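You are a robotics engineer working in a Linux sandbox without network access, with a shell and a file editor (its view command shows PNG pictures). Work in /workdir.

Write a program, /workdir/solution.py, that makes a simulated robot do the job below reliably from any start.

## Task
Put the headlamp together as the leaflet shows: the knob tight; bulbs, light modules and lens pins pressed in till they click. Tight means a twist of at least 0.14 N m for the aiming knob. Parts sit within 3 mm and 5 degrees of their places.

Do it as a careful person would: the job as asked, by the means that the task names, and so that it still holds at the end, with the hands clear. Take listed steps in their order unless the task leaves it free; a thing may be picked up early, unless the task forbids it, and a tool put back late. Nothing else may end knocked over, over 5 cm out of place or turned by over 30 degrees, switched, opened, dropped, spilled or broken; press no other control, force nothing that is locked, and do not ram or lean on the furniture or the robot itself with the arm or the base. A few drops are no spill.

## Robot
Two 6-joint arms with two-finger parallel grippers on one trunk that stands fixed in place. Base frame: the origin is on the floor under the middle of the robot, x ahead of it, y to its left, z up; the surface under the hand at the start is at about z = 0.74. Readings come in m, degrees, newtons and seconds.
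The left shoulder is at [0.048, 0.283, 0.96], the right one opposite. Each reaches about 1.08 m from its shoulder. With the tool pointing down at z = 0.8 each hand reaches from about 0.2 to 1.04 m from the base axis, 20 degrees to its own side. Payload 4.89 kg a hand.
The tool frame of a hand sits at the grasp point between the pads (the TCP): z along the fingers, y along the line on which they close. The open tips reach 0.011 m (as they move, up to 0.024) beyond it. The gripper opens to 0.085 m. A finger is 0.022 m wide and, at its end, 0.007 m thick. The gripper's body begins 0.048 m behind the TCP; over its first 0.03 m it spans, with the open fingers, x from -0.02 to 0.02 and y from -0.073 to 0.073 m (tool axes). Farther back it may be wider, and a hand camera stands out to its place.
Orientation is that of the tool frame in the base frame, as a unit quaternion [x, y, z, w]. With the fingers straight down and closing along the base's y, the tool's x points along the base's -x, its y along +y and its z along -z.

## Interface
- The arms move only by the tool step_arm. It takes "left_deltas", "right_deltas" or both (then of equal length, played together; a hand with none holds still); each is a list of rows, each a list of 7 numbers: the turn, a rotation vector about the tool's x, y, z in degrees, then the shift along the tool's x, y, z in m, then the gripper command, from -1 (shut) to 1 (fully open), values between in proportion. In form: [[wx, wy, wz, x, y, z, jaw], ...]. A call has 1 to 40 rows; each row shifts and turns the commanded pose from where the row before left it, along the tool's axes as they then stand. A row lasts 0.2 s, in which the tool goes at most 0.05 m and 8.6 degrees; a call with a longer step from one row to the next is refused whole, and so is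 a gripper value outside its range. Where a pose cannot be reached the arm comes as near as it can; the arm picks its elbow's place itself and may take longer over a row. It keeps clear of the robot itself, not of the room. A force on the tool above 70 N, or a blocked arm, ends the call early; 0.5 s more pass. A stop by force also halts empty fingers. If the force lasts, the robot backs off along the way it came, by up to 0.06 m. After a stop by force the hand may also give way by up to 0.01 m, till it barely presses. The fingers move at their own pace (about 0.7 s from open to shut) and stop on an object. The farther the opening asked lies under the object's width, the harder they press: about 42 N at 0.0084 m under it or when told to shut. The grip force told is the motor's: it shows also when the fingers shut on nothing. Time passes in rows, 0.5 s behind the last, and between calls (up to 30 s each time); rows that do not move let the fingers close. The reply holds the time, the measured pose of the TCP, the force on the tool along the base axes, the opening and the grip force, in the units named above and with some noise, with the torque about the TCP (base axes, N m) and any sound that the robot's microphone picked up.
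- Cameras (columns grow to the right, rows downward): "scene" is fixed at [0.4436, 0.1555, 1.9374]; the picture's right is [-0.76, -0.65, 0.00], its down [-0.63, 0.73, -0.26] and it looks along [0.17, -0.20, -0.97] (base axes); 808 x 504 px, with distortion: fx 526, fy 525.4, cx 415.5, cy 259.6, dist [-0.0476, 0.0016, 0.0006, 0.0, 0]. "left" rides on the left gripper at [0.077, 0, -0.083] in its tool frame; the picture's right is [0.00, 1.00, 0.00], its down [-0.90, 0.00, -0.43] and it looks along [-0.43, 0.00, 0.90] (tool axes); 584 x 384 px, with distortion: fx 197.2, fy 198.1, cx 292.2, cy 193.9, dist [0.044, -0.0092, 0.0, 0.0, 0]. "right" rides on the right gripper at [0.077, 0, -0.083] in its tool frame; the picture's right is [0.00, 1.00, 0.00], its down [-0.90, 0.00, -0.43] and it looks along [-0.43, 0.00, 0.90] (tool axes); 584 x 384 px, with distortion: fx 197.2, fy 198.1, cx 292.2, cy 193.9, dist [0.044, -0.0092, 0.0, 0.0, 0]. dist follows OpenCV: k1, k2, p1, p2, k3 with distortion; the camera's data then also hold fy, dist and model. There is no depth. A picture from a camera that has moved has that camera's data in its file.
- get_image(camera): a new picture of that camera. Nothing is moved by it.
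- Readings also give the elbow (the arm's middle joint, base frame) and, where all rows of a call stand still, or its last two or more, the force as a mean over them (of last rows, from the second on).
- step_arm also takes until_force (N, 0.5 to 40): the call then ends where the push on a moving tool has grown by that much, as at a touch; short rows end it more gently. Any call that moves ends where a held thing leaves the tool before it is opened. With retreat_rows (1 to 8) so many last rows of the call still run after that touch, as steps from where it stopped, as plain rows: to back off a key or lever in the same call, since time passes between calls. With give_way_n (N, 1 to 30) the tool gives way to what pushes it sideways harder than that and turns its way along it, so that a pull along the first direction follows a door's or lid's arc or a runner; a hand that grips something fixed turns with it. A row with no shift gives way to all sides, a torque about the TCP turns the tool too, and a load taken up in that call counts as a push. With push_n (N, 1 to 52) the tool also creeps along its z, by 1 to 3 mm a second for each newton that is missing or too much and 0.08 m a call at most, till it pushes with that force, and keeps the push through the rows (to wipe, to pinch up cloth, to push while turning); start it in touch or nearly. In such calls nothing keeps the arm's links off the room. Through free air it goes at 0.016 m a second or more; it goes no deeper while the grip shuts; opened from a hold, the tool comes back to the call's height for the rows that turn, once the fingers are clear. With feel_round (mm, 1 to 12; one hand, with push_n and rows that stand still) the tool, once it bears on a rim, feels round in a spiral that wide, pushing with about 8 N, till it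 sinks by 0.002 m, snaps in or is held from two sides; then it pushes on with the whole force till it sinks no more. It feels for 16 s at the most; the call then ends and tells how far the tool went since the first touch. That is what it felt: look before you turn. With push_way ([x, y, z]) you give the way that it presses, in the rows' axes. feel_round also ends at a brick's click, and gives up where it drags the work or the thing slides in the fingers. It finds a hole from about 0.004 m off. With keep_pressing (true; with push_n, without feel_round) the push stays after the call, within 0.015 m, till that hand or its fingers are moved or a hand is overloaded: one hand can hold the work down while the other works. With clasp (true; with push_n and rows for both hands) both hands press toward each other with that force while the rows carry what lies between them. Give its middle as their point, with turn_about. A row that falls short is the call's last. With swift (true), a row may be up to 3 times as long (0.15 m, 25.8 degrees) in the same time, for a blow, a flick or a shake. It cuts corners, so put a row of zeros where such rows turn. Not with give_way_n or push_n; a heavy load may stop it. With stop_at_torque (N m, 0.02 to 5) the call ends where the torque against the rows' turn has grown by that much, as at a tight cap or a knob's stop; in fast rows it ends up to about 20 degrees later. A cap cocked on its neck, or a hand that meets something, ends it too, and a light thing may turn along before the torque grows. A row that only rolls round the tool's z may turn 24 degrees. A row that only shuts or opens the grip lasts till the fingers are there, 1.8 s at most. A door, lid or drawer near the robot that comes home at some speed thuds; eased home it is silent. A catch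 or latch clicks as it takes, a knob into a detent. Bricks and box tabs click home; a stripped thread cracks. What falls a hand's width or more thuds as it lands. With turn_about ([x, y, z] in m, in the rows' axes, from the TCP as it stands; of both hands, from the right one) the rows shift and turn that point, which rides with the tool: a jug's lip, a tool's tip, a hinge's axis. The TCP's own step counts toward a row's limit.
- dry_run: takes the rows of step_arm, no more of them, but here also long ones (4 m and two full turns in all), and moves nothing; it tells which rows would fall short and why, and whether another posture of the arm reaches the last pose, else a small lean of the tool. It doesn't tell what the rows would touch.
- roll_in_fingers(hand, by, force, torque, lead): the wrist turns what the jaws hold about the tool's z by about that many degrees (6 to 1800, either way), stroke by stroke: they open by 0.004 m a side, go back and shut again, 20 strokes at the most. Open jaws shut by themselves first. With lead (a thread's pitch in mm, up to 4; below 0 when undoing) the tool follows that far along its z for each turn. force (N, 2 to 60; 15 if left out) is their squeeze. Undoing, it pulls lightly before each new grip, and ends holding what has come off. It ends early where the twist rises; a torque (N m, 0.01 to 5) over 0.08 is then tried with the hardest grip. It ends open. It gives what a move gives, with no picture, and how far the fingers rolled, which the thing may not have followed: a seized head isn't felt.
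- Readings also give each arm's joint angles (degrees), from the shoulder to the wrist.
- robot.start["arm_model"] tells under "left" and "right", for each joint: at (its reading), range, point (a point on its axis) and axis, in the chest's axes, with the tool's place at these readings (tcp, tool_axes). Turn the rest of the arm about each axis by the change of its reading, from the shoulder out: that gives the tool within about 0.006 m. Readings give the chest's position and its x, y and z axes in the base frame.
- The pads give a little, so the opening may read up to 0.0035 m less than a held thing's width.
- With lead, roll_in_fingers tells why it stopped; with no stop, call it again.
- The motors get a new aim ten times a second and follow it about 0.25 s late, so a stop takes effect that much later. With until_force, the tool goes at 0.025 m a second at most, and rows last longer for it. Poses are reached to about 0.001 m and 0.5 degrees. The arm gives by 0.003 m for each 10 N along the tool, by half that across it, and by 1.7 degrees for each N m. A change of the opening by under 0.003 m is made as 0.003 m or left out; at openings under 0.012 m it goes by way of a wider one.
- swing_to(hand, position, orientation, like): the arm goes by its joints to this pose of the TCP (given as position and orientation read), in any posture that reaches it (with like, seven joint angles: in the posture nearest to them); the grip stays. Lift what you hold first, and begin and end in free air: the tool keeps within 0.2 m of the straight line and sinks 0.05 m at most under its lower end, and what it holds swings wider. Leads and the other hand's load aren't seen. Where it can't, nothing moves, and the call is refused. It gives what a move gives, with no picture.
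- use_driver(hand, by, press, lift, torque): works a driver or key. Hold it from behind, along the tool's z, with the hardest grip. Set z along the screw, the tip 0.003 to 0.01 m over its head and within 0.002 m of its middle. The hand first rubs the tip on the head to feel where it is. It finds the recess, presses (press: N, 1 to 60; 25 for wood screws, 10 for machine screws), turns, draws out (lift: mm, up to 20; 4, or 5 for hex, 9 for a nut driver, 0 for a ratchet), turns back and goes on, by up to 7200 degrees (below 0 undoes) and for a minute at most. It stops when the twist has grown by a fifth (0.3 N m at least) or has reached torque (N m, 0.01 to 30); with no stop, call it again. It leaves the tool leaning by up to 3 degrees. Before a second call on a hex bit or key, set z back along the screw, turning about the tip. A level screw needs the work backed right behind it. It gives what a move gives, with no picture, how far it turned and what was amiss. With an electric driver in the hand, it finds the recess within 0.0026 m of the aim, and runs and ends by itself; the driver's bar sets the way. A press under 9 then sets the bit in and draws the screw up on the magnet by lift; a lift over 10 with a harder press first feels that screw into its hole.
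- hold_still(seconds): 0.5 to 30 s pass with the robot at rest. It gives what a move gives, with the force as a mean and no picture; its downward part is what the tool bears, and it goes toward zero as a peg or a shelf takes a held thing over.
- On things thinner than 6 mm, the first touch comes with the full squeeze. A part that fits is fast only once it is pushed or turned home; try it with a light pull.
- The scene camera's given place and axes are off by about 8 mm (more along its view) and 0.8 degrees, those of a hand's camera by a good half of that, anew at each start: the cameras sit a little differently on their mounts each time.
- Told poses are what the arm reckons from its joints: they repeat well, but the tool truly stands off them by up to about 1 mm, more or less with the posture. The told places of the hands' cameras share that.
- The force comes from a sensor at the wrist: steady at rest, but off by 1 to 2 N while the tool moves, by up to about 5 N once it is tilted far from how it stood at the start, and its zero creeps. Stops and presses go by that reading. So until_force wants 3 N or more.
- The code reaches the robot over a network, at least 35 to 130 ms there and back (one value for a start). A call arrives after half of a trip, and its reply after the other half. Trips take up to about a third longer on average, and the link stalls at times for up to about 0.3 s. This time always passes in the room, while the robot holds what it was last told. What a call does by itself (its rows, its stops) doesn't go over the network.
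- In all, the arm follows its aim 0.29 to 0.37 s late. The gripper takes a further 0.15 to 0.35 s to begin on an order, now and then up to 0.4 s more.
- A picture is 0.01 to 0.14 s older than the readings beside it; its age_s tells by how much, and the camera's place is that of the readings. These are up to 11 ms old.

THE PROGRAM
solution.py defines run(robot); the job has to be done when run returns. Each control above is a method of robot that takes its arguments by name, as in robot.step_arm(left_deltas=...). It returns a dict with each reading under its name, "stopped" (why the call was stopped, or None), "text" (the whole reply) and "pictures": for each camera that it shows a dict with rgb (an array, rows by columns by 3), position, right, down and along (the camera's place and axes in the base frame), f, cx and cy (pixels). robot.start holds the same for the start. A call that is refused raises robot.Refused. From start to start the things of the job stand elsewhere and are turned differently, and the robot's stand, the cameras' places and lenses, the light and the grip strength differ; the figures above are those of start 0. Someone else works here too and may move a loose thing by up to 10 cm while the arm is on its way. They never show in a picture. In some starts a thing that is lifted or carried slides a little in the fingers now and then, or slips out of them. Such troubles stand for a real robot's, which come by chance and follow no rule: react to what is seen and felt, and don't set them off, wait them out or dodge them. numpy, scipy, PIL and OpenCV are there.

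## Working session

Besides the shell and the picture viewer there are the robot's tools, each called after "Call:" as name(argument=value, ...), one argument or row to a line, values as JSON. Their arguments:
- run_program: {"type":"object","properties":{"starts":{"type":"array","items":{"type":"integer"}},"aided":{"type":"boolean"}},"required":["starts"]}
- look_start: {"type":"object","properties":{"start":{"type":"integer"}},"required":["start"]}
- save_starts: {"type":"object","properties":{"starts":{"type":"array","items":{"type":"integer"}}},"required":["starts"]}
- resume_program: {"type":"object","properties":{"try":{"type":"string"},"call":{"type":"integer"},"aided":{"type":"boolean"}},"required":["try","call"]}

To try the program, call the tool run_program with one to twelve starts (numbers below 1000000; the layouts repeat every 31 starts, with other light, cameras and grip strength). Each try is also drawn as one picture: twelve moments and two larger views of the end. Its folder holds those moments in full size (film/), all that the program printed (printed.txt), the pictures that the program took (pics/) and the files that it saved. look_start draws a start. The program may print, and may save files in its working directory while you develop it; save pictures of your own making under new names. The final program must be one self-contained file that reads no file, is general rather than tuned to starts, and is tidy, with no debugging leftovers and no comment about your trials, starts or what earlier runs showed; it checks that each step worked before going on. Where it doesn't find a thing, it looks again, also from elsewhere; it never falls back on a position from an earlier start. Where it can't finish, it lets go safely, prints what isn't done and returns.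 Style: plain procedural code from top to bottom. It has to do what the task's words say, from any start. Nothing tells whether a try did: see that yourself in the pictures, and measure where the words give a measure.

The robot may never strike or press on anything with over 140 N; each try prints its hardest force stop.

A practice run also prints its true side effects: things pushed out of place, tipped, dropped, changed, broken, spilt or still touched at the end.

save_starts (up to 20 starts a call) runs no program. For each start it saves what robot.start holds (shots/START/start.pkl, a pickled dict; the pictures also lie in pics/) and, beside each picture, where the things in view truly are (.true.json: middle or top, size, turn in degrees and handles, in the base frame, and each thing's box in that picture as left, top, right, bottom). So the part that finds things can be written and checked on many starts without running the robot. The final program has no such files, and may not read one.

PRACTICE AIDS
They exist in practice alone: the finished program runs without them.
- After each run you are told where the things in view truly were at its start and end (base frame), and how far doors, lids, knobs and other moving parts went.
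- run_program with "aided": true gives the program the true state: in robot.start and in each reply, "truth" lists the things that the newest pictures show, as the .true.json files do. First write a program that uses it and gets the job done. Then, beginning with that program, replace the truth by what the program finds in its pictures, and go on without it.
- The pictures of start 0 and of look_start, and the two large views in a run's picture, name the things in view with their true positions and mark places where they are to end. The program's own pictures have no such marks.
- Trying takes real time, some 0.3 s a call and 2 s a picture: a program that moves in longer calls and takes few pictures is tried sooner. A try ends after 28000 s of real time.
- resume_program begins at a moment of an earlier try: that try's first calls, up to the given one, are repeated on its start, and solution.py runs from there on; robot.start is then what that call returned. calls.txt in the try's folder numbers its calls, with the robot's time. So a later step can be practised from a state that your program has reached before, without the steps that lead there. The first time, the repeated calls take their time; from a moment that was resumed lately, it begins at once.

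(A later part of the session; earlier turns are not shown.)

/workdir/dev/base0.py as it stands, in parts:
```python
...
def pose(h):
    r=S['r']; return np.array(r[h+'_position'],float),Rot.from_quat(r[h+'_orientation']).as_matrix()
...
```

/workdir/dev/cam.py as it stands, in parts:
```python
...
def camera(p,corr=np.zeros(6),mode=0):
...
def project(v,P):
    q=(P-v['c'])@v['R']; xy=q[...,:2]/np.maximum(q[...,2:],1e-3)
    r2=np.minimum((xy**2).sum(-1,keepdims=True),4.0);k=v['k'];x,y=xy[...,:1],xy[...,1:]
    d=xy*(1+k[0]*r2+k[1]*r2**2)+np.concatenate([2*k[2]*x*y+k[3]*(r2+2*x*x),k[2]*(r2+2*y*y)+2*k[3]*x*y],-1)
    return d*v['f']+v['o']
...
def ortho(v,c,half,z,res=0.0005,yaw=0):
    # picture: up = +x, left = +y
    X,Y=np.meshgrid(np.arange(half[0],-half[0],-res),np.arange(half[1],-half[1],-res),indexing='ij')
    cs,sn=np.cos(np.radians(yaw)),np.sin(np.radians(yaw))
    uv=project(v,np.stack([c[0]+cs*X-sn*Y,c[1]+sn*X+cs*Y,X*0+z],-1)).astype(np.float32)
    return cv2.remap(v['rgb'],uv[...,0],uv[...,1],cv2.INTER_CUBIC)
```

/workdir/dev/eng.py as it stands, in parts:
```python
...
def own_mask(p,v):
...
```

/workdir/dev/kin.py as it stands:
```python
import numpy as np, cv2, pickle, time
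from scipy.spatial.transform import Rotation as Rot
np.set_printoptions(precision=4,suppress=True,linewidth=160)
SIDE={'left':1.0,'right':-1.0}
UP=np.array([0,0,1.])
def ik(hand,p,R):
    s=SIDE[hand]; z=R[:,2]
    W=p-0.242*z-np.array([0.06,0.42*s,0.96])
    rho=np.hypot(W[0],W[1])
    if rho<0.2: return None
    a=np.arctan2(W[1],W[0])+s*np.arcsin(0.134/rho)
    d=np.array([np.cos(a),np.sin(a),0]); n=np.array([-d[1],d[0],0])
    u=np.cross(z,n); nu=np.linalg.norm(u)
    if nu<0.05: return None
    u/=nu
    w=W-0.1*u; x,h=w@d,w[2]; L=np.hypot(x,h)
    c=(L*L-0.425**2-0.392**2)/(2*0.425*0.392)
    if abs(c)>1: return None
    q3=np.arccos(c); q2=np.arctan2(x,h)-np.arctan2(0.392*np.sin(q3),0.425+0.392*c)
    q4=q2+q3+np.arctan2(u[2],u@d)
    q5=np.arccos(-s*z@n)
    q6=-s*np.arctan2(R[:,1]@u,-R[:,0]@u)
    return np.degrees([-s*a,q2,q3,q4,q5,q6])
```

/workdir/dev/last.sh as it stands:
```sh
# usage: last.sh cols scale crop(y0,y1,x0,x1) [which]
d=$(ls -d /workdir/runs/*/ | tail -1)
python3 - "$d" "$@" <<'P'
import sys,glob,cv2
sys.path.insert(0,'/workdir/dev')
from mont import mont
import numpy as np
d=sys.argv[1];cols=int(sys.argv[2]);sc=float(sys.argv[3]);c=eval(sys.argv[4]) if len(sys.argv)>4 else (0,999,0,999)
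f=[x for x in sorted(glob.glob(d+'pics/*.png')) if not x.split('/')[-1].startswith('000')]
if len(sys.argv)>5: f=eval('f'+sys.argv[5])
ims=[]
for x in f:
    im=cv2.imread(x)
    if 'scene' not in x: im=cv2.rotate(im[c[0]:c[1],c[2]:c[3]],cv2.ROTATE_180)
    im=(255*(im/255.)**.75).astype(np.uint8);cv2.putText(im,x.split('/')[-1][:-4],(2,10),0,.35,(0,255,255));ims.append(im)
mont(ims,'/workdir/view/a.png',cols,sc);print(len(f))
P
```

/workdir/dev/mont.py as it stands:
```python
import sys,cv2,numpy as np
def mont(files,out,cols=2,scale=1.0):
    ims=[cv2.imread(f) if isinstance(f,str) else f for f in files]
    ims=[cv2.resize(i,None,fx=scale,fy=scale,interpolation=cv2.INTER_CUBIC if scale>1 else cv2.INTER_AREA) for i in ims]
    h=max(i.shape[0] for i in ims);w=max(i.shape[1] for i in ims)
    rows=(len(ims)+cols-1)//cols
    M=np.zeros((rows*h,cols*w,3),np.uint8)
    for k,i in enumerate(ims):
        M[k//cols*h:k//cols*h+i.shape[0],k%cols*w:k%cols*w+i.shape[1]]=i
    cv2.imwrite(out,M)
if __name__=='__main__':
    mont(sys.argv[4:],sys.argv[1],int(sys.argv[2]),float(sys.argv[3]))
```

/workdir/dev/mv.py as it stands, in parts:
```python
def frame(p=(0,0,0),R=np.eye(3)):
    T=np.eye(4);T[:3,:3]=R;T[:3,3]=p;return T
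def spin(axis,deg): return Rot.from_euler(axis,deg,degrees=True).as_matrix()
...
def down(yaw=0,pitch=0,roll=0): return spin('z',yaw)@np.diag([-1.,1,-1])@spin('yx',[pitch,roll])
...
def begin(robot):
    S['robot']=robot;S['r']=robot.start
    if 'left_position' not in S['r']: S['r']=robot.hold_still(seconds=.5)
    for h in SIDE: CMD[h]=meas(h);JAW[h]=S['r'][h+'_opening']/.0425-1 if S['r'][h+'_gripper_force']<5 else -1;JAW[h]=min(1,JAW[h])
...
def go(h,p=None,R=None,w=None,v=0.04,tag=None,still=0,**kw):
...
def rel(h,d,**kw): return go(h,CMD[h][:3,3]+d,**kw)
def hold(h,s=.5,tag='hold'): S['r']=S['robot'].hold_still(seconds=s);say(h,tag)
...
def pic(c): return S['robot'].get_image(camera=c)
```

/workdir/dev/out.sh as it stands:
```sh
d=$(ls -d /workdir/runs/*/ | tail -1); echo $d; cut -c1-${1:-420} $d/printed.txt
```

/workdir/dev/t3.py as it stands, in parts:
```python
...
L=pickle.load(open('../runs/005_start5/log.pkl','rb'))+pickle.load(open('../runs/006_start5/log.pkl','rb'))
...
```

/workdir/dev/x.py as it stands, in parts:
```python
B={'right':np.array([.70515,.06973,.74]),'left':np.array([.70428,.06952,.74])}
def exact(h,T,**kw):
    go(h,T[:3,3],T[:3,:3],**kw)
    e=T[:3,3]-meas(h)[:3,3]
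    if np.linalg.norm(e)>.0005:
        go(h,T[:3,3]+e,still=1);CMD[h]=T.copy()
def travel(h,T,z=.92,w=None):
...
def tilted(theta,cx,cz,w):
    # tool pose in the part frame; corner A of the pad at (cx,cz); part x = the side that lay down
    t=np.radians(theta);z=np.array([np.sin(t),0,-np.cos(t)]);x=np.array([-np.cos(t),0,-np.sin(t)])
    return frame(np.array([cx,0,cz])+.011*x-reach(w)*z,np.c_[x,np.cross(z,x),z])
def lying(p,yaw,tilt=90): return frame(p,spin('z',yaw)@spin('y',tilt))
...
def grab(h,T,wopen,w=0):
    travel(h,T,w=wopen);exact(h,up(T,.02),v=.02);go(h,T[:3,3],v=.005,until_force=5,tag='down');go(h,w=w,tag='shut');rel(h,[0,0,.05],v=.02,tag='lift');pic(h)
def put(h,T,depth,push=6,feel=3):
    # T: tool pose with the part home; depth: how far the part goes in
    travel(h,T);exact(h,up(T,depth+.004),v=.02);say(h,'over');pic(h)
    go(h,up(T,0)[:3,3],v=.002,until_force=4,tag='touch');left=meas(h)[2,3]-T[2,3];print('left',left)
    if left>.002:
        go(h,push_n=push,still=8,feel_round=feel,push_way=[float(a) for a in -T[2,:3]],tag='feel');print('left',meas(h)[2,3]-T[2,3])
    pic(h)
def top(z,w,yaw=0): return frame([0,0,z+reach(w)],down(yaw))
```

View /workdir/view/a.png

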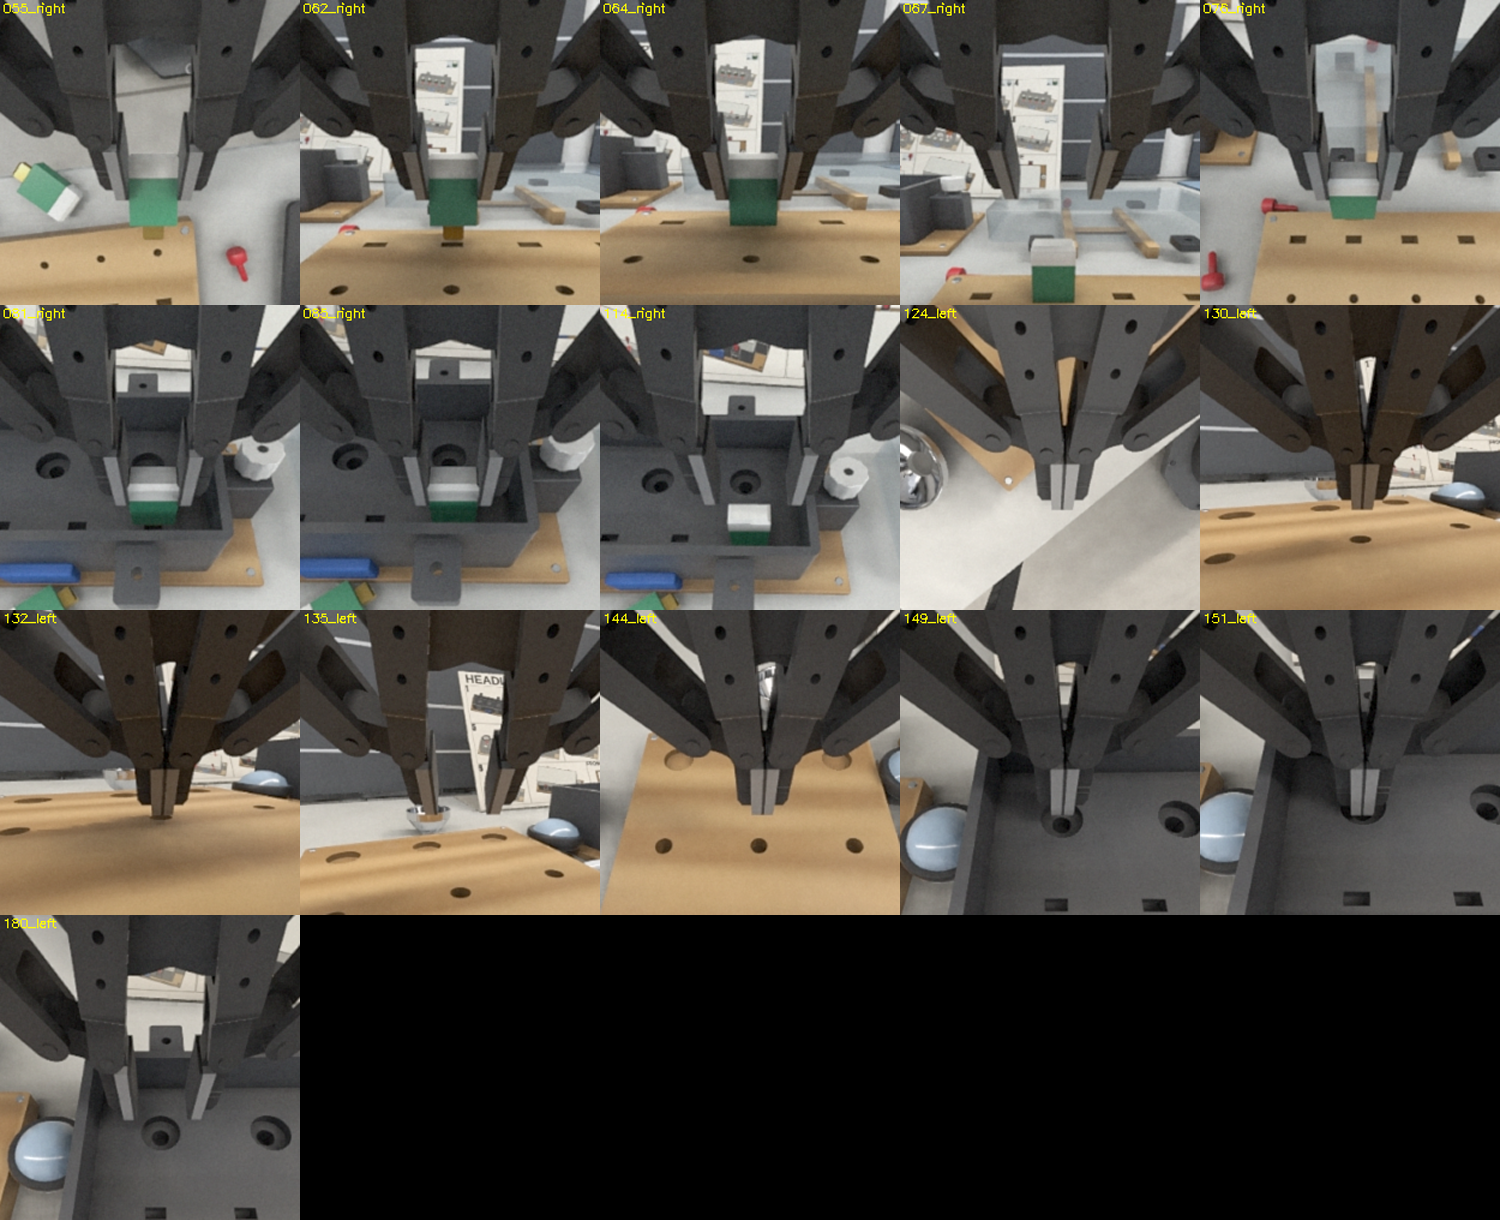

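```bash
cd /workdir
cat > dev/e8.py <<'E'
def drop(h,T,depth,w,push=8):
    put(h,T,depth,push=push);go(h,w=w,tag='open');rel(h,[0,0,.06],v=.02);pic(h)
def run(robot):
    begin(robot);h='right'
    travel(h,frame([.45,-.45,.95],down()),z=.95)
    h='left'
    def bowl(p,yaw,y):
        grab(h,frame([*p,.74])@top(.029,.058,yaw),.070)
        drop(h,frame(B[h]+[.017,y,.028])@top(.029,.058),.009,.063)
    bowl([.5516,.5076],-90,.074)
    bowl([.6726,.5276],-90,-.074)
    G=frame([0,0,-.013],np.eye(3))
    a=np.radians(-42);d=np.array([np.cos(a),np.sin(a),0])
    grab(h,frame(np.array([.4718,.4321,.74])-.014*d)@top(.002,.012,-42),.024)
    drop(h,frame([.62-.014,.56,.74])@top(.0025,.012,0),.002,.024)
    G=tilted(45,.0055,.010,.013)
    grab(h,lying([.62,.56,.748],0,96)@G,.030)
    H=frame(B[h]+[-.060,.290,.018+.008],spin('z',-20))
    put(h,H@G,.012)
    go(h,w=.026,tag='open');rel(h,[0,0,.05],v=.02);pic(h)
    G=top(.003,.013)
    grab(h,frame(H[:3,3])@G,.028)
    put(h,frame(B[h]+[.017,0,.028+.008])@G,.012,push=5)
    for f in(10,20,30,40,48):
        r=go(h,push_n=f,still=8,tag='press')
        if 'snap' in r['text']: break
    go(h,w=.026,tag='open');rel(h,[0,0,.05],v=.02);pic(h)
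    bowl([.8206,.3346],0,0)
    grab(h,frame([.4736,.2206,.74])@top(.007,.058,-90),.070)
    drop(h,frame(B[h]+[.017,-.074,.058])@top(.007,.058),.006,.063)
    grab(h,frame([.7146,.2206,.75])@top(.007,.058,-90),.070)
    drop(h,frame(B[h]+[.017,.074,.058])@top(.007,.058),.006,.063)
E
cat dev/kin.py dev/mv.py dev/x.py dev/e8.py > solution.py; sed -n 110,118p runs/010_start5/calls.txt | cut -c1-100
```

```text
110 352.2 s get_image
111 353.7 s step_arm
112 355.1 s step_arm
113 355.1 s get_image
114 356.4 s step_arm
115 358.5 s step_arm
116 360.4 s step_arm
117 361.6 s step_arm
118 363.3 s step_arm
```

Call:
resume_program(
  try="010_start5",
  call=113,
)

```text
start 5: the program ran to its end; ended at 584 s after 154 calls; force stops 0; side effects: none; picture: runs/011_start5/film.png
truly, at the start (base frame, m): reflector bowl middle [0.552, 0.509, 0.758], turned 137.0 degrees; reflector bowl middle [0.821, 0.336, 0.758], turned -69.0 degrees; reflector bowl middle [0.673, 0.529, 0.758], turned -82.0 degrees; projector lens middle [0.715, 0.222, 0.763], turned -99.0 degrees; amber cover middle [0.474, 0.222, 0.748], turned 130.0 degrees; headlamp mask middle [0.53, 0.07, 0.756], turned -90.0 degrees; polished headlamp lens middle [0.705, -0.255, 0.77], turned -90.0 degrees; white bulb middle [0.651, 0.224, 0.75], turned 44.0 degrees; white bulb middle [0.472, 0.433, 0.748], turned -103.0 degrees; amber bulb middle [0.805, 0.047, 0.748], turned -108.0 degrees; running light module middle [0.449, -0.305, 0.747], turned 174.0 degrees; running light module middle [0.615, 0.068, 0.747], turned -144.0 degrees; running light module middle [0.441, -0.228, 0.747], turned 133.0 degrees; running light module middle [0.447, -0.147, 0.747], turned -97.0 degrees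; lens pin middle [0.844, -0.224, 0.748], turned -14.0 degrees; lens pin middle [0.582, -0.129, 0.748], turned -95.0 degrees
truly, at the end (base frame, m): reflector bowl middle [0.722, 0.144, 0.786], turned -134.0 degrees; reflector bowl middle [0.722, 0.07, 0.786], turned -59.0 degrees; reflector bowl middle [0.721, -0.004, 0.786], turned 9.0 degrees; projector lens middle [0.711, 0.222, 0.759], turned -104.0 degrees; amber cover middle [0.721, -0.004, 0.805], turned -140.0 degrees; headlamp mask middle [0.53, 0.07, 0.756], turned -90.0 degrees; polished headlamp lens middle [0.705, -0.255, 0.77], turned -90.0 degrees; white bulb middle [0.651, 0.224, 0.75], turned 44.0 degrees; white bulb middle [0.722, 0.07, 0.776], turned 169.0 degrees; amber bulb middle [0.805, 0.047, 0.748], turned -108.0 degrees; running light module middle [0.449, -0.305, 0.747], turned 174.0 degrees; running light module middle [0.615, 0.068, 0.747], turned -144.0 degrees; running light module middle [0.441, -0.228, 0.747], turned 133.0 degrees; running light module middle [0.67, -0.009, 0.79], turned 90.0 degrees; lens pin middle [0.844, -0.224, 0.748], turned -14.0 degrees; lens pin middle [0.582, -0.129, 0.748], turned -95.0 degrees
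the commanded pose now lies on the row's line, as far along as the tool got
left 0.0076214329463923924
feel       t530.6 p[718.1  69.  817.6] e[-1.8 -1.4 -6.5] [ 0.3  0.6 -1.5] F[0.1, 0.0, 1.2] T[-0.01, -0.06, 0.0] w57.3 g46.2 the left tool went since the first touch: [-0.0018, -0.0009, -0.0064] stopped in row 9 (left hand): it sank and bears again, or is held from two sides; the commanded pose is now the measured one
left 0.0011214329463923312
open       t532.4 p[718.1  69.1 817.7] e[0.  0.1 0.1] [ 0.3  0.6 -1.5] F[-0.5, 0.3, 0.4] T[-0.04, -0.07, 0.01] w63.1 g0.0
travel [ 18.  41.  74. 115.  90.  18.] [  9.  22. 131. 152.  90. -81.]
down       t543.1 p[473.7 220.9 766.6] e[0.1 0.3 0.1] [ 0.3  0.6 -1.5] F[-0.4, 0.3, 1.0] T[-0.04, -0.05, 0.0] w70.0 g0.1
shut       t545.1 p[473.7 220.9 766.9] e[0.1 0.3 0.4] [ 0.3  0.6 -1.5] F[-0.1, 0.5, 0.7] T[-0.08, -0.01, 0.01] w58.0 g49.4
lift       t546.4 p[473.5 219.8 816.9] e[-0.1 -0.8  0.4] [ 0.3  0.6 -1.5] F[-0.3, -0.2, 0.2] T[0.04, -0.07, -0.01] w58.0 g48.7
travel [  9.  14. 129. 143.  90. -81.] [ 23.  49.  67. 116.  90.  23.]
over       t554.5 p[720.5  -4.4 833.9] e[-0.8  0.1 -0.6] [ 0.2  0.7 -1.8] F[-0.4, -0.5, 0.0] T[0.05, -0.09, -0.02] w58.0 g49.1
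touch      t556.4 p[720.9  -4.6 825.2] e[-0.4 -0.1  0.7] [ 0.1  0.6 -1.8] F[0.4, -0.7, 3.5] T[0.02, -0.03, -0.01] w58.0 g48.8
left 0.0007214329463922642
open       t557.8 p[720.9  -4.4 823.5] e[-0.4  0.1 -1. ] [ 0.6  0.7 -1.8] F[-0.4, -0.1, 0.5] T[0.01, -0.06, 0.0] w63.1 g0.0
travel [ 23.  46.  64. 109.  90.  23.] [  6.  41.  91. 132.  90. -84.]
down       t568.8 p[714.7 220.6 777. ] e[0.1 0.  0.5] [ 0.4  0.6 -1.6] F[-0.3, -0.3, 0.9] T[0.03, -0.05, -0.01] w70.0 g0.2
shut       t571.0 p[714.7 220.6 777.3] e[0.1 0.  0.8] [ 0.4  0.6 -1.6] F[-0.8, -0.1, 3.3] T[0.01, -0.08, 0.0] w57.5 g49.5
lift       t572.2 p[714.7 220.6 827.1] e[0.1 0.  0.6] [ 0.2  0.4 -1.6] F[-0.1, 0.0, -0.5] T[-0.01, -0.02, 0.0] w46.3 g0.0 stopped in row 3 (left hand): the held thing left the tool; the commanded pose is now the measured one
travel [  6.  37.  89. 126.  90. -84.] [ 12.  41.  83. 123.  90.  12.]
over       t579.5 p[720.9 143.8 834.2] e[-0.4  0.3 -0.3] [ 0.3  0.6 -1.6] F[-0.2, 0.0, 1.0] T[-0.01, -0.05, 0.01] w0.0 g40.1
touch      t581.5 p[720.8 143.7 824.9] e[-0.5  0.2  0.4] [ 0.3  0.6 -1.6] F[-0.1, -0.3, 0.2] T[0.04, -0.04, 0.01] w0.0 g39.6
left 0.0004214329463921862
open       t583.1 p[720.7 143.7 824.9] e[-0.6  0.2  0.4] [ 0.3  0.6 -1.6] F[0.1, -0.5, 0.2] T[0.06, -0.02, 0.0] w63.1 g0.1
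```

```bash
cd /workdir; sh dev/out.sh 250 | grep -v travel | head -70; sh dev/last.sh 7 0.95 "(130,384,170,420)"
```

```text
/workdir/runs/011_start5/
down       t365.9 p[551.4 507.8 788.1] e[-0.2  0.2 -0.4] [-0.2  0.2  0.2] F[-0.3, -0.2, 0.5] T[0.02, -0.05, 0.01] w70.0 g0.0
shut       t368.1 p[551.3 507.8 788.3] e[-0.3  0.2 -0.2] [-0.2  0.2  0.2] F[-0.4, -0.1, 0.4] T[0.01, -0.06, 0.01] w58.0 g49.3
lift       t369.4 p[551.4 507.5 837.9] e[-0.2 -0.1 -0.6] [-0.2  0.2  0.2] F[0.1, 0.2, 0.1] T[-0.04, 0.01, -0.02] w58.0 g49.4
over       t376.7 p[721.2 143.4 829.3] e[-0.1 -0.1 -0.2] [-0.2  0.   0. ] F[0.2, -0.2, 0.8] T[0.03, 0.03, 0.0] w58.0 g49.4
touch      t378.9 p[721.2 143.3 816.6] e[-0.1 -0.2  0.1] [-0.2 -0.2  0. ] F[2.7, 0.1, 2.0] T[0.07, -0.14, 0.0] w58.0 g49.6
left 0.00012143294639233027
open       t380.3 p[720.3 142.8 815.7] e[-1.  -0.7 -0.8] [-0.2  0.3  0. ] F[0.2, -2.9, 0.9] T[0.09, -0.05, -0.07] w63.6 g0.1
down       t391.6 p[672.9 527.7 789. ] e[0.3 0.1 0.5] [-0.   0.2  0.2] F[-0.3, 0.2, 0.7] T[-0.03, -0.03, -0.01] w70.8 g0.0
shut       t393.8 p[672.8 527.7 789.1] e[0.2 0.1 0.6] [-0.   0.2  0.2] F[-0.3, 0.2, 1.0] T[-0.03, -0.03, -0.01] w57.3 g49.4
lift       t395.1 p[672.7 527.4 838.8] e[ 0.1 -0.2  0.3] [-0.   0.2  0.2] F[-0.6, 0.1, 0.0] T[-0.02, -0.09, -0.01] w57.3 g49.2
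over       t403.7 p[721.3  -4.1 830. ] e[0.  0.4 0.5] [-0.3  0.2 -0.3] F[-0.5, -0.7, -0.1] T[0.09, -0.09, -0.01] w57.3 g49.1
touch      t405.9 p[721.6  -4.2 817.5] e[0.3 0.3 1. ] [-0.3  0.2 -0.3] F[-0.2, 0.0, 0.6] T[0.01, -0.05, 0.01] w57.3 g49.7
left 0.0010214329463923422
open       t407.0 p[721.7  -3.9 816.5] e[0.4 0.6 0. ] [-0.3  0.2 -0.3] F[-0.1, 1.8, 0.3] T[0.07, 0.02, 0.0] w62.9 g0.2
down       t418.0 p[461.1 441.7 766.6] e[-0.3  0.2  0.1] [0.  0.  0.1] F[-0.3, -0.1, 0.3] T[0.01, -0.03, 0.0] w23.9 g0.1
shut       t419.5 p[461.1 441.6 766.6] e[-0.3  0.1  0.1] [0.  0.  0.1] F[0.2, -0.5, 0.5] T[0.07, 0.06, 0.0] w17.6 g49.6
lift       t420.8 p[460.9 441.6 816.3] e[-0.5  0.1 -0.2] [0.  0.  0.1] F[0.0, -0.3, 0.0] T[0.03, 0.02, 0.0] w17.6 g49.6
over       t427.5 p[605.8 560.  772.5] e[-0.2  0.  -0.5] [ 0.   0.1 -0.1] F[-0.3, -0.4, 0.7] T[0.04, -0.06, 0.0] w17.6 g49.6
touch      t429.4 p[606.1 559.2 766.9] e[ 0.1 -0.8 -0.1] [ 0.   0.1 -0.1] F[0.3, -0.3, 1.2] T[0.06, 0.03, -0.01] w17.6 g49.0 stopped in row 4 (left hand): the force on the tool changed by as much as was asked; the commanded pose now lies on the row's
left -9.782604586017207e-05
open       t430.7 p[606.2 559.2 766.9] e[0.1 0.  0. ] [ 0.   0.1 -0.1] F[0.2, -0.3, 1.3] T[0.04, 0.02, -0.01] w23.9 g0.1
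down       t439.5 p[641.4 560.1 765.4] e[-0.1  0.1 -0. ] [ 0.1  0.1 -0. ] F[0.7, -0.5, 3.1] T[0.03, -0.37, -0.02] w30.0 g0.0
shut       t441.0 p[641.4 560.2 765.4] e[-0.1  0.2 -0. ] [ 0.1  0.1 -0. ] F[0.7, -0.7, 3.6] T[0.06, -0.41, -0.04] w13.6 g49.2
lift       t442.3 p[641.1 560.2 816.2] e[-0.4  0.2  0.8] [ 0.1  0.1 -0. ] F[0.7, -0.5, 2.8] T[0.03, -0.33, -0.03] w13.2 g49.9
over       t450.1 p[626.3 365.7 801.5] e[ 0.4 -0.5 -0. ] [-0.1  0.2 -0.1] F[-0.2, 0.0, -1.4] T[-0.04, -0.11, -0.06] w13.2 g49.8
touch      t451.8 p[626.8 365.9 796.8] e[ 0.9 -0.3 11.3] [-0.1  0.2 -0.1] F[1.9, 0.3, -2.1] T[-0.04, -0.13, -0.09] w13.2 g49.9 stopped in row 5 (left hand): the force on the tool changed by as much as was asked; the commanded pose now lies on the row
left 0.011260207673605027
feel       t470.7 p[626.9 366.5 786.5] e[  0.1   0.6 -10.3] [ 0.4  0.3 -1.3] F[-0.4, 1.6, 6.6] T[-0.12, -0.26, -0.1] w13.2 g49.7 the left tool went since the first touch: [0.0005, 0.0005, -0.0001]
left 0.0009602076736050513
open       t472.5 p[626.9 366.5 786.4] e[ 0.   0.  -0.1] [ 0.4  0.3 -1.3] F[0.5, -0.1, -1.0] T[-0.02, -0.05, -0.08] w26.0 g0.0
down       t482.0 p[643.8 358.8 793.3] e[-0.5 -0.7 -0.2] [ 0.1  0.7 -1.7] F[-0.4, -0.1, 0.6] T[0.02, -0.05, -0.03] w29.3 g0.1
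shut       t483.5 p[643.8 358.8 793.3] e[-0.5 -0.7 -0.2] [ 0.1  0.7 -1.7] F[-0.2, -0.1, 0.7] T[0.03, -0.03, -0.03] w13.2 g49.9
lift       t484.8 p[644.  358.6 843.2] e[-0.3 -0.9 -0.3] [ 0.1  0.7 -1.7] F[-0.2, -0.2, -0.2] T[0.01, -0.03, -0.04] w13.2 g49.7
over       t491.4 p[721.2  70.1 818.1] e[-0.1  0.6 -1.4] [ 0.1  0.7 -1.7] F[-0.7, -0.2, 0.4] T[0.02, -0.11, -0.02] w13.2 g49.8
touch      t494.0 p[721.4  69.6 804.9] e[0.1 0.1 1.4] [ 0.1  0.7 -1.7] F[-0.2, 0.1, 1.3] T[-0.05, -0.03, 0.01] w13.2 g49.5 stopped in row 9 (left hand): the force on the tool changed by as much as was asked; the commanded pose now lies on the row's l
left 0.00140869630978957
press      t496.6 p[721.5  69.4 804.7] e[ 0.1 -0.2 -0.2] [ 0.   0.5 -1.7] F[-0.2, -0.4, 8.1] T[-0.08, -0.05, 0.0] w13.2 g49.6
press      t499.1 p[721.5  69.3 804.5] e[ 0.  -0.1 -0.2] [ 0.   0.5 -1.8] F[-3.1, 0.7, 20.2] T[-0.07, 0.08, 0.01] w13.2 g49.8
press      t501.6 p[721.2  69.4 803.5] e[-0.3  0.1 -1. ] [ 0.   0.6 -1.7] F[-8.5, 1.5, 30.8] T[0.0, 0.19, 0.02] w13.2 g49.5 heard: snap
open       t503.8 p[721.2  69.4 803.6] e[0.  0.  0.1] [ 0.   0.5 -1.7] F[-0.1, 0.5, 0.8] T[-0.08, -0.02, 0.0] w26.0 g0.1
down       t513.3 p[820.5 335.2 789.3] e[-0.1  0.6  0.8] [ 0.3  0.8 -1.5] F[-0.2, -0.1, 0.6] T[0.01, -0.04, -0.01] w70.4 g0.0
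shut       t515.5 p[820.5 335.3 789.5] e[-0.1  0.7  1. ] [ 0.3  0.8 -1.5] F[-0.5, -0.2, 1.0] T[0.02, -0.08, -0.01] w58.0 g49.1
lift       t516.8 p[821.  335.6 838.8] e[0.4 1.  0.3] [ 0.3  0.8 -1.5] F[-0.4, -0.4, 0.3] T[0.06, -0.07, -0.02] w58.0 g49.4
over       t523.3 p[719.8  70.5 829. ] e[-1.5  1.  -0.5] [ 0.1  0.8 -1.5] F[-0.6, -0.1, 1.0] T[-0.03, 0.0, 0.01] w57.3 g46.5
touch      t525.0 p[719.9  70.4 824.1] e[-1.4  0.9  7.6] [ 0.2  0.7 -1.5] F[-0.1, 0.2, 1.4] T[-0.04, -0.04, 0.0] w57.3 g46.4 stopped in row 6 (left hand): the force on the tool changed by as much as was asked; the commanded pose now lies on the row's
left 0.0076214329463923924
feel       t530.6 p[718.1  69.  817.6] e[-1.8 -1.4 -6.5] [ 0.3  0.6 -1.5] F[0.1, 0.0, 1.2] T[-0.01, -0.06, 0.0] w57.3 g46.2 the left tool went since the first touch: [-0.0018, -0.0009, -0.0064] stopped in row 9 (left hand): it sank and bears again, o
left 0.0011214329463923312
open       t532.4 p[718.1  69.1 817.7] e[0.  0.1 0.1] [ 0.3  0.6 -1.5] F[-0.5, 0.3, 0.4] T[-0.04, -0.07, 0.01] w63.1 g0.0
down       t543.1 p[473.7 220.9 766.6] e[0.1 0.3 0.1] [ 0.3  0.6 -1.5] F[-0.4, 0.3, 1.0] T[-0.04, -0.05, 0.0] w70.0 g0.1
shut       t545.1 p[473.7 220.9 766.9] e[0.1 0.3 0.4] [ 0.3  0.6 -1.5] F[-0.1, 0.5, 0.7] T[-0.08, -0.01, 0.01] w58.0 g49.4
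lift       t546.4 p[473.5 219.8 816.9] e[-0.1 -0.8  0.4] [ 0.3  0.6 -1.5] F[-0.3, -0.2, 0.2] T[0.04, -0.07, -0.01] w58.0 g48.7
over       t554.5 p[720.5  -4.4 833.9] e[-0.8  0.1 -0.6] [ 0.2  0.7 -1.8] F[-0.4, -0.5, 0.0] T[0.05, -0.09, -0.02] w58.0 g49.1
touch      t556.4 p[720.9  -4.6 825.2] e[-0.4 -0.1  0.7] [ 0.1  0.6 -1.8] F[0.4, -0.7, 3.5] T[0.02, -0.03, -0.01] w58.0 g48.8
left 0.0007214329463922642
open       t557.8 p[720.9  -4.4 823.5] e[-0.4  0.1 -1. ] [ 0.6  0.7 -1.8] F[-0.4, -0.1, 0.5] T[0.01, -0.06, 0.0] w63.1 g0.0
down       t568.8 p[714.7 220.6 777. ] e[0.1 0.  0.5] [ 0.4  0.6 -1.6] F[-0.3, -0.3, 0.9] T[0.03, -0.05, -0.01] w70.0 g0.2
shut       t571.0 p[714.7 220.6 777.3] e[0.1 0.  0.8] [ 0.4  0.6 -1.6] F[-0.8, -0.1, 3.3] T[0.01, -0.08, 0.0] w57.5 g49.5
lift       t572.2 p[714.7 220.6 827.1] e[0.1 0.  0.6] [ 0.2  0.4 -1.6] F[-0.1, 0.0, -0.5] T[-0.01, -0.02, 0.0] w46.3 g0.0 stopped in row 3 (left hand): the held thing left the tool; the commanded pose is now the measured one
over       t579.5 p[720.9 143.8 834.2] e[-0.4  0.3 -0.3] [ 0.3  0.6 -1.6] F[-0.2, 0.0, 1.0] T[-0.01, -0.05, 0.01] w0.0 g40.1
touch      t581.5 p[720.8 143.7 824.9] e[-0.5  0.2  0.4] [ 0.3  0.6 -1.6] F[-0.1, -0.3, 0.2] T[0.04, -0.04, 0.01] w0.0 g39.6
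left 0.0004214329463921862
open       t583.1 p[720.7 143.7 824.9] e[-0.6  0.2  0.4] [ 0.3  0.6 -1.6] F[0.1, -0.5, 0.2] T[0.06, -0.02, 0.0] w63.1 g0.1
33
```

View /workdir/view/a.png

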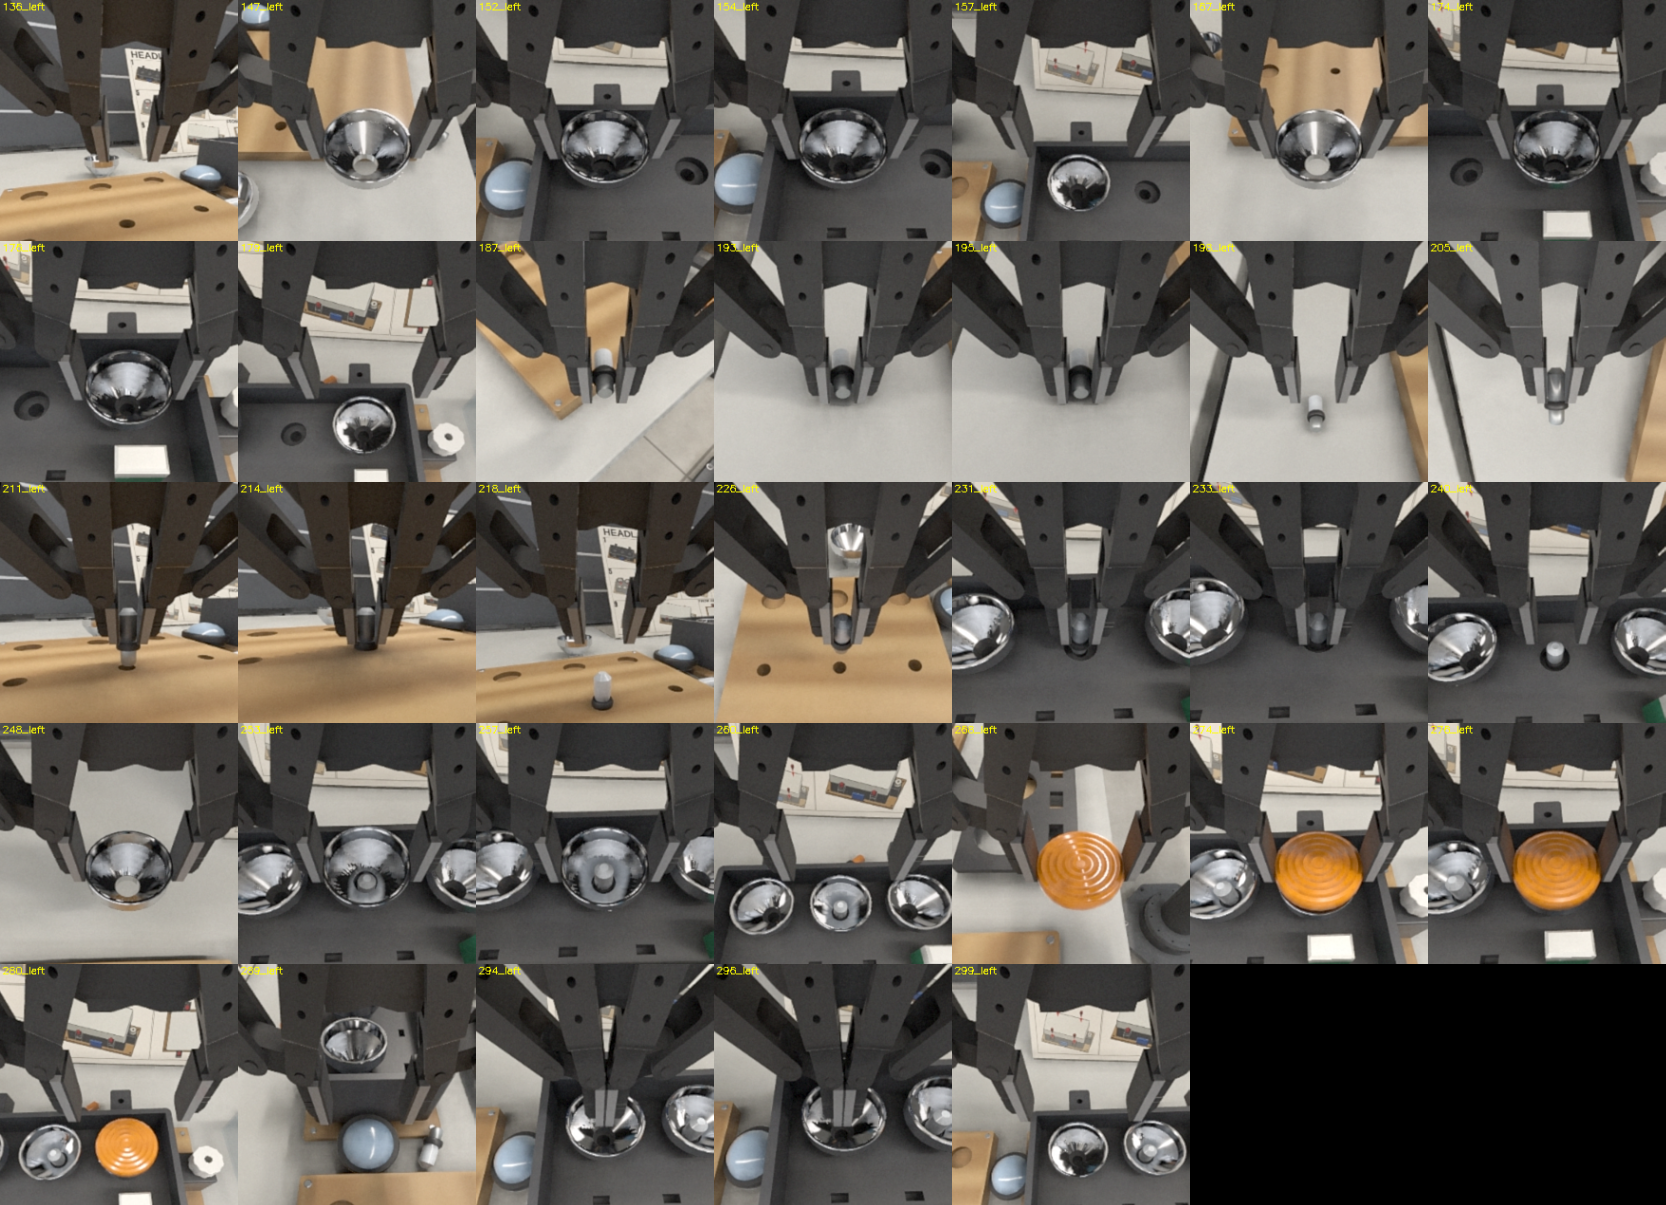

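```bash
cd /workdir
cd dev; python3 - <<'E'
from t3 import *
C=pickle.load(open('g4.pkl','rb'));C=C[1] if isinstance(C,tuple) else C
ims=[]
for c in([.844,-.224],[.433,-.022]):
    c=np.array(c)
    sc=[]
    for i,p in enumerate(L):
        if p['cam']=='scene':continue
        v=camera(p,C[p['cam']]);P=np.r_[c,.748];uv=project(v,P)
        if (P-v['c'])@v['R'][:,2]>0 and 20<uv[0]<560 and 20<uv[1]<300 and not own_mask(p,v)[int(uv[1]),int(uv[0])]: sc.append((np.linalg.norm(P-v['c']),i))
    for d,i in sorted(sc)[:4]: ims.append(ortho(camera(L[i],C[L[i]['cam']]),c,(.03,.03),.748,.00025)[:,:,::-1])
mont(ims,'../view/a.png',4)
E
```

```text
(no output)
```

View /workdir/view/a.png

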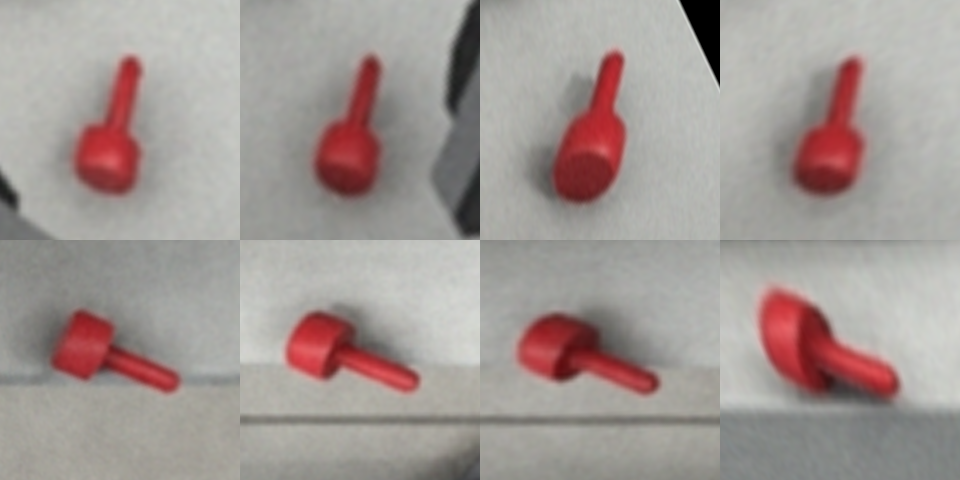

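```bash
cd /workdir; cat > dev/e9.py <<'E'
def drop(h,T,depth,w,push=8):
    put(h,T,depth,push=push);go(h,w=w,tag='open');rel(h,[0,0,.06],v=.02);pic(h)
def run(robot):
    begin(robot);h='left'
    grab(h,frame([.7106,.2206,.74])@top(.004,.058,-90),.072)
    travel(h,frame([.62,.55,.74])@top(.010,.058,-90))
    go(h,[.62,.55,.765],v=.004,until_force=4,tag='lay');go(h,w=.075,tag='open')
    T=frame([.62,.55,.74])@top(.001,.058,0);travel(h,T);exact(h,T);go(h,w=0,tag='centre');go(h,w=.07)
    for z in(.003,.005,.007,.009,.011,.013,.016,.02):
        exact(h,frame([.62,.55,.74])@top(z,.058,0));go(h,w=0,tag='z%.0f'%(z*1000));go(h,w=.07)
    travel(h,frame([.56,.55,.80],down(0,-50)));go(h,[.56,.55,.785]);pic(h)
    grab(h,frame([.62,.55,.74])@top(.004,.058,0),.070)
    drop(h,frame(B[h]+[.017,.074,.058])@top(.004,.058),.006,.063)
    G=frame([-.0348,0,0])@top(0.0002,.048,90)
    hold(h,1)
    grab(h,frame([.5296,.0690,.754])@G,.058)
    hold(h,1)
    drop(h,frame(B[h]+[0,0,.067])@G,.018,.053,push=4)
    travel(h,frame([.45,.5,.95],down()),z=.95)
    h='right'
    G=frame([-.080,-.070,0])@top(0.0002,.024,0)
    hold(h,1)
    grab(h,frame([.7052,-.2553,.754])@G,.034)
    hold(h,1)
    travel(h,frame([.55,-.1,.95],down()));pic('scene');pic('left')
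    drop(h,frame(B[h]+[0,0,.061])@G,.010,.030,push=4)
    G=tilted(45,.0065,.012,.016)
    grab(h,lying([.8435,-.2245,.748],166)@G,.03)
    H=frame(B[h]+[-.205,-.266,.016-.0055+.006])
    put(h,H@G,.014)
    go(h,w=.026,tag='open');rel(h,[0,0,.05],v=.02);pic(h)
E
cat dev/kin.py dev/mv.py dev/x.py dev/e9.py > solution.py; tail -3 runs/011_start5/calls.txt | cut -c1-100
```

```text
265 583.1 s step_arm
266 584.4 s step_arm
267 584.4 s get_image
```

Call:
resume_program(
  try="011_start5",
  call=266,
)

```text
start 5: the program ran to its end; ended at 799 s after 134 calls; force stops 2, the hardest at 74 N; side effects: none; picture: runs/012_start5/film.png
truly, at the start (base frame, m): reflector bowl middle [0.552, 0.509, 0.758], turned 137.0 degrees; reflector bowl middle [0.821, 0.336, 0.758], turned -69.0 degrees; reflector bowl middle [0.673, 0.529, 0.758], turned -82.0 degrees; projector lens middle [0.715, 0.222, 0.763], turned -99.0 degrees; amber cover middle [0.474, 0.222, 0.748], turned 130.0 degrees; headlamp mask middle [0.53, 0.07, 0.756], turned -90.0 degrees; polished headlamp lens middle [0.705, -0.255, 0.77], turned -90.0 degrees; white bulb middle [0.651, 0.224, 0.75], turned 44.0 degrees; white bulb middle [0.472, 0.433, 0.748], turned -103.0 degrees; amber bulb middle [0.805, 0.047, 0.748], turned -108.0 degrees; running light module middle [0.449, -0.305, 0.747], turned 174.0 degrees; running light module middle [0.615, 0.068, 0.747], turned -144.0 degrees; running light module middle [0.441, -0.228, 0.747], turned 133.0 degrees; running light module middle [0.447, -0.147, 0.747], turned -97.0 degrees; lens pin middle [0.844, -0.224, 0.748], turned -14.0 degrees; lens pin middle [0.582, -0.129, 0.748], turned -95.0 degrees
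truly, at the end (base frame, m): reflector bowl middle [0.723, 0.143, 0.786], turned -133.0 degrees; reflector bowl middle [0.722, 0.07, 0.786], turned -69.0 degrees; reflector bowl middle [0.722, -0.004, 0.786], turned 7.0 degrees; projector lens middle [0.723, 0.143, 0.811], turned -9.0 degrees; amber cover middle [0.722, -0.003, 0.805], turned -140.0 degrees; headlamp mask middle [0.532, 0.07, 0.756], turned -89.0 degrees; polished headlamp lens middle [0.705, 0.07, 0.816], turned -90.0 degrees; white bulb middle [0.651, 0.224, 0.75], turned 44.0 degrees; white bulb middle [0.722, 0.07, 0.776], turned 169.0 degrees; amber bulb middle [0.805, 0.047, 0.748], turned -108.0 degrees; running light module middle [0.449, -0.305, 0.747], turned 174.0 degrees; running light module middle [0.615, 0.068, 0.747], turned -144.0 degrees; running light module middle [0.441, -0.228, 0.747], turned 133.0 degrees; running light module middle [0.67, -0.009, 0.79], turned 90.0 degrees; lens pin middle [0.501, -0.195, 0.759], turned 123.0 degrees; lens pin middle [0.582, -0.129, 0.748], turned -95.0 degrees
t759.2 p[625.6  -0.4 839. ] e[ 0.4 -0.1 -0.3] [0.  0.1 0.1] F[0.1, -0.1, -2.2] T[-0.09, 0.16, 0.0] w23.9 g49.4 stops so far: 1, the hardest at 74 N
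touch      t761.5 p[624.9  -0.6 825. ] e[-0.3 -0.3 -0.3] [0.  0.1 0.1] F[-0.2, 0.0, -2.3] T[-0.1, 0.1, -0.01] w23.9 g50.3 stops so far: 1, the hardest at 74 N
left -0.0003314274283428009
open       t762.9 p[625.   -0.5 824.8] e[-0.2 -0.2 -0.5] [0.  0.1 0.1] F[-0.1, -0.4, 0.0] T[0.07, -0.04, -0.01] w30.4 g0.2 stops so far: 1, the hardest at 74 N
travel [ 26.  35.  83. 118.  90.  26.] [  10.   55.   93.  190.  107. -162.]
down       t776.4 p[ 822.3 -219.2  766.5] e[-0.3  0.1 -0.1] [-0.2  0.1 -0. ] F[1.6, -1.9, 1.6] T[0.25, 0.31, 0.16] w30.4 g0.0 stops so far: 1, the hardest at 74 N
shut       t777.9 p[ 822.3 -219.2  766.4] e[-0.3  0.1 -0.2] [-0.2  0.1 -0. ] F[1.2, -2.0, 1.7] T[0.26, 0.28, 0.19] w16.0 g50.0 stops so far: 1, the hardest at 74 N
lift       t779.2 p[ 822.2 -219.   816.5] e[-0.4  0.3 -0.1] [-0.2  0.1 -0. ] F[1.3, -2.1, 1.4] T[0.26, 0.26, 0.19] w16.0 g49.6 stops so far: 1, the hardest at 74 N
travel [  10.   50.   94.  186.  107. -162.] [ 18.  44. 145. 232. 103.  13.]
STOP       t788.9 p[ 481.3 -195.7  795.4] e[-0.3  0.6 -0.6] [ 0.2 -0.  -0.2] F[1.6, -2.1, 1.8] T[0.22, 0.34, 0.24] w0.0 g40.0 stops so far: 1, the hardest at 74 N stopped in row 7 (right hand): the held thing left the tool; the commanded pose is now the measured one
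over       t790.0 p[ 481.4 -196.9  796.6] e[-0.2 -0.6  0.6] [ 0.2 -0.  -0.2] F[1.4, -2.3, 1.6] T[0.25, 0.29, 0.25] w0.0 g40.0 stops so far: 1, the hardest at 74 N
touch      t791.5 p[ 480.9 -196.7  793.8] e[-0.7 -0.4 15.8] [ 0.2 -0.  -0.2] F[1.4, -1.8, 1.6] T[0.2, 0.33, 0.22] w0.0 g40.8 stops so far: 1, the hardest at 74 N stopped in row 5 (right hand): the force on the tool changed by as much as was asked; the commanded pose now lies on the row's line, as far along as the tool got
left 0.01579250634902829
feel       t796.1 p[ 477.9 -197.8  790.6] e[-3.  -1.1 -3.2] [ 0.6 -0.5 -0.1] F[-2.2, -1.1, 6.7] T[0.21, 0.23, 0.2] w0.0 g39.7 the right tool went since the first touch: [-0.003, -0.0014, -0.0031] stops so far: 2, the hardest at 74 N stopped in row 9 (right hand): the force on the tool passed its limit at 71 N (the readings are from after the stop); the commanded pose is now the measured one
left 0.01259250634902831
open       t797.4 p[ 478.  -198.1  790.3] e[ 0.1 -0.3 -0.3] [ 0.4 -0.6 -0.2] F[1.3, -1.8, 1.3] T[0.19, 0.25, 0.2] w26.0 g0.2 stops so far: 2, the hardest at 74 N
```

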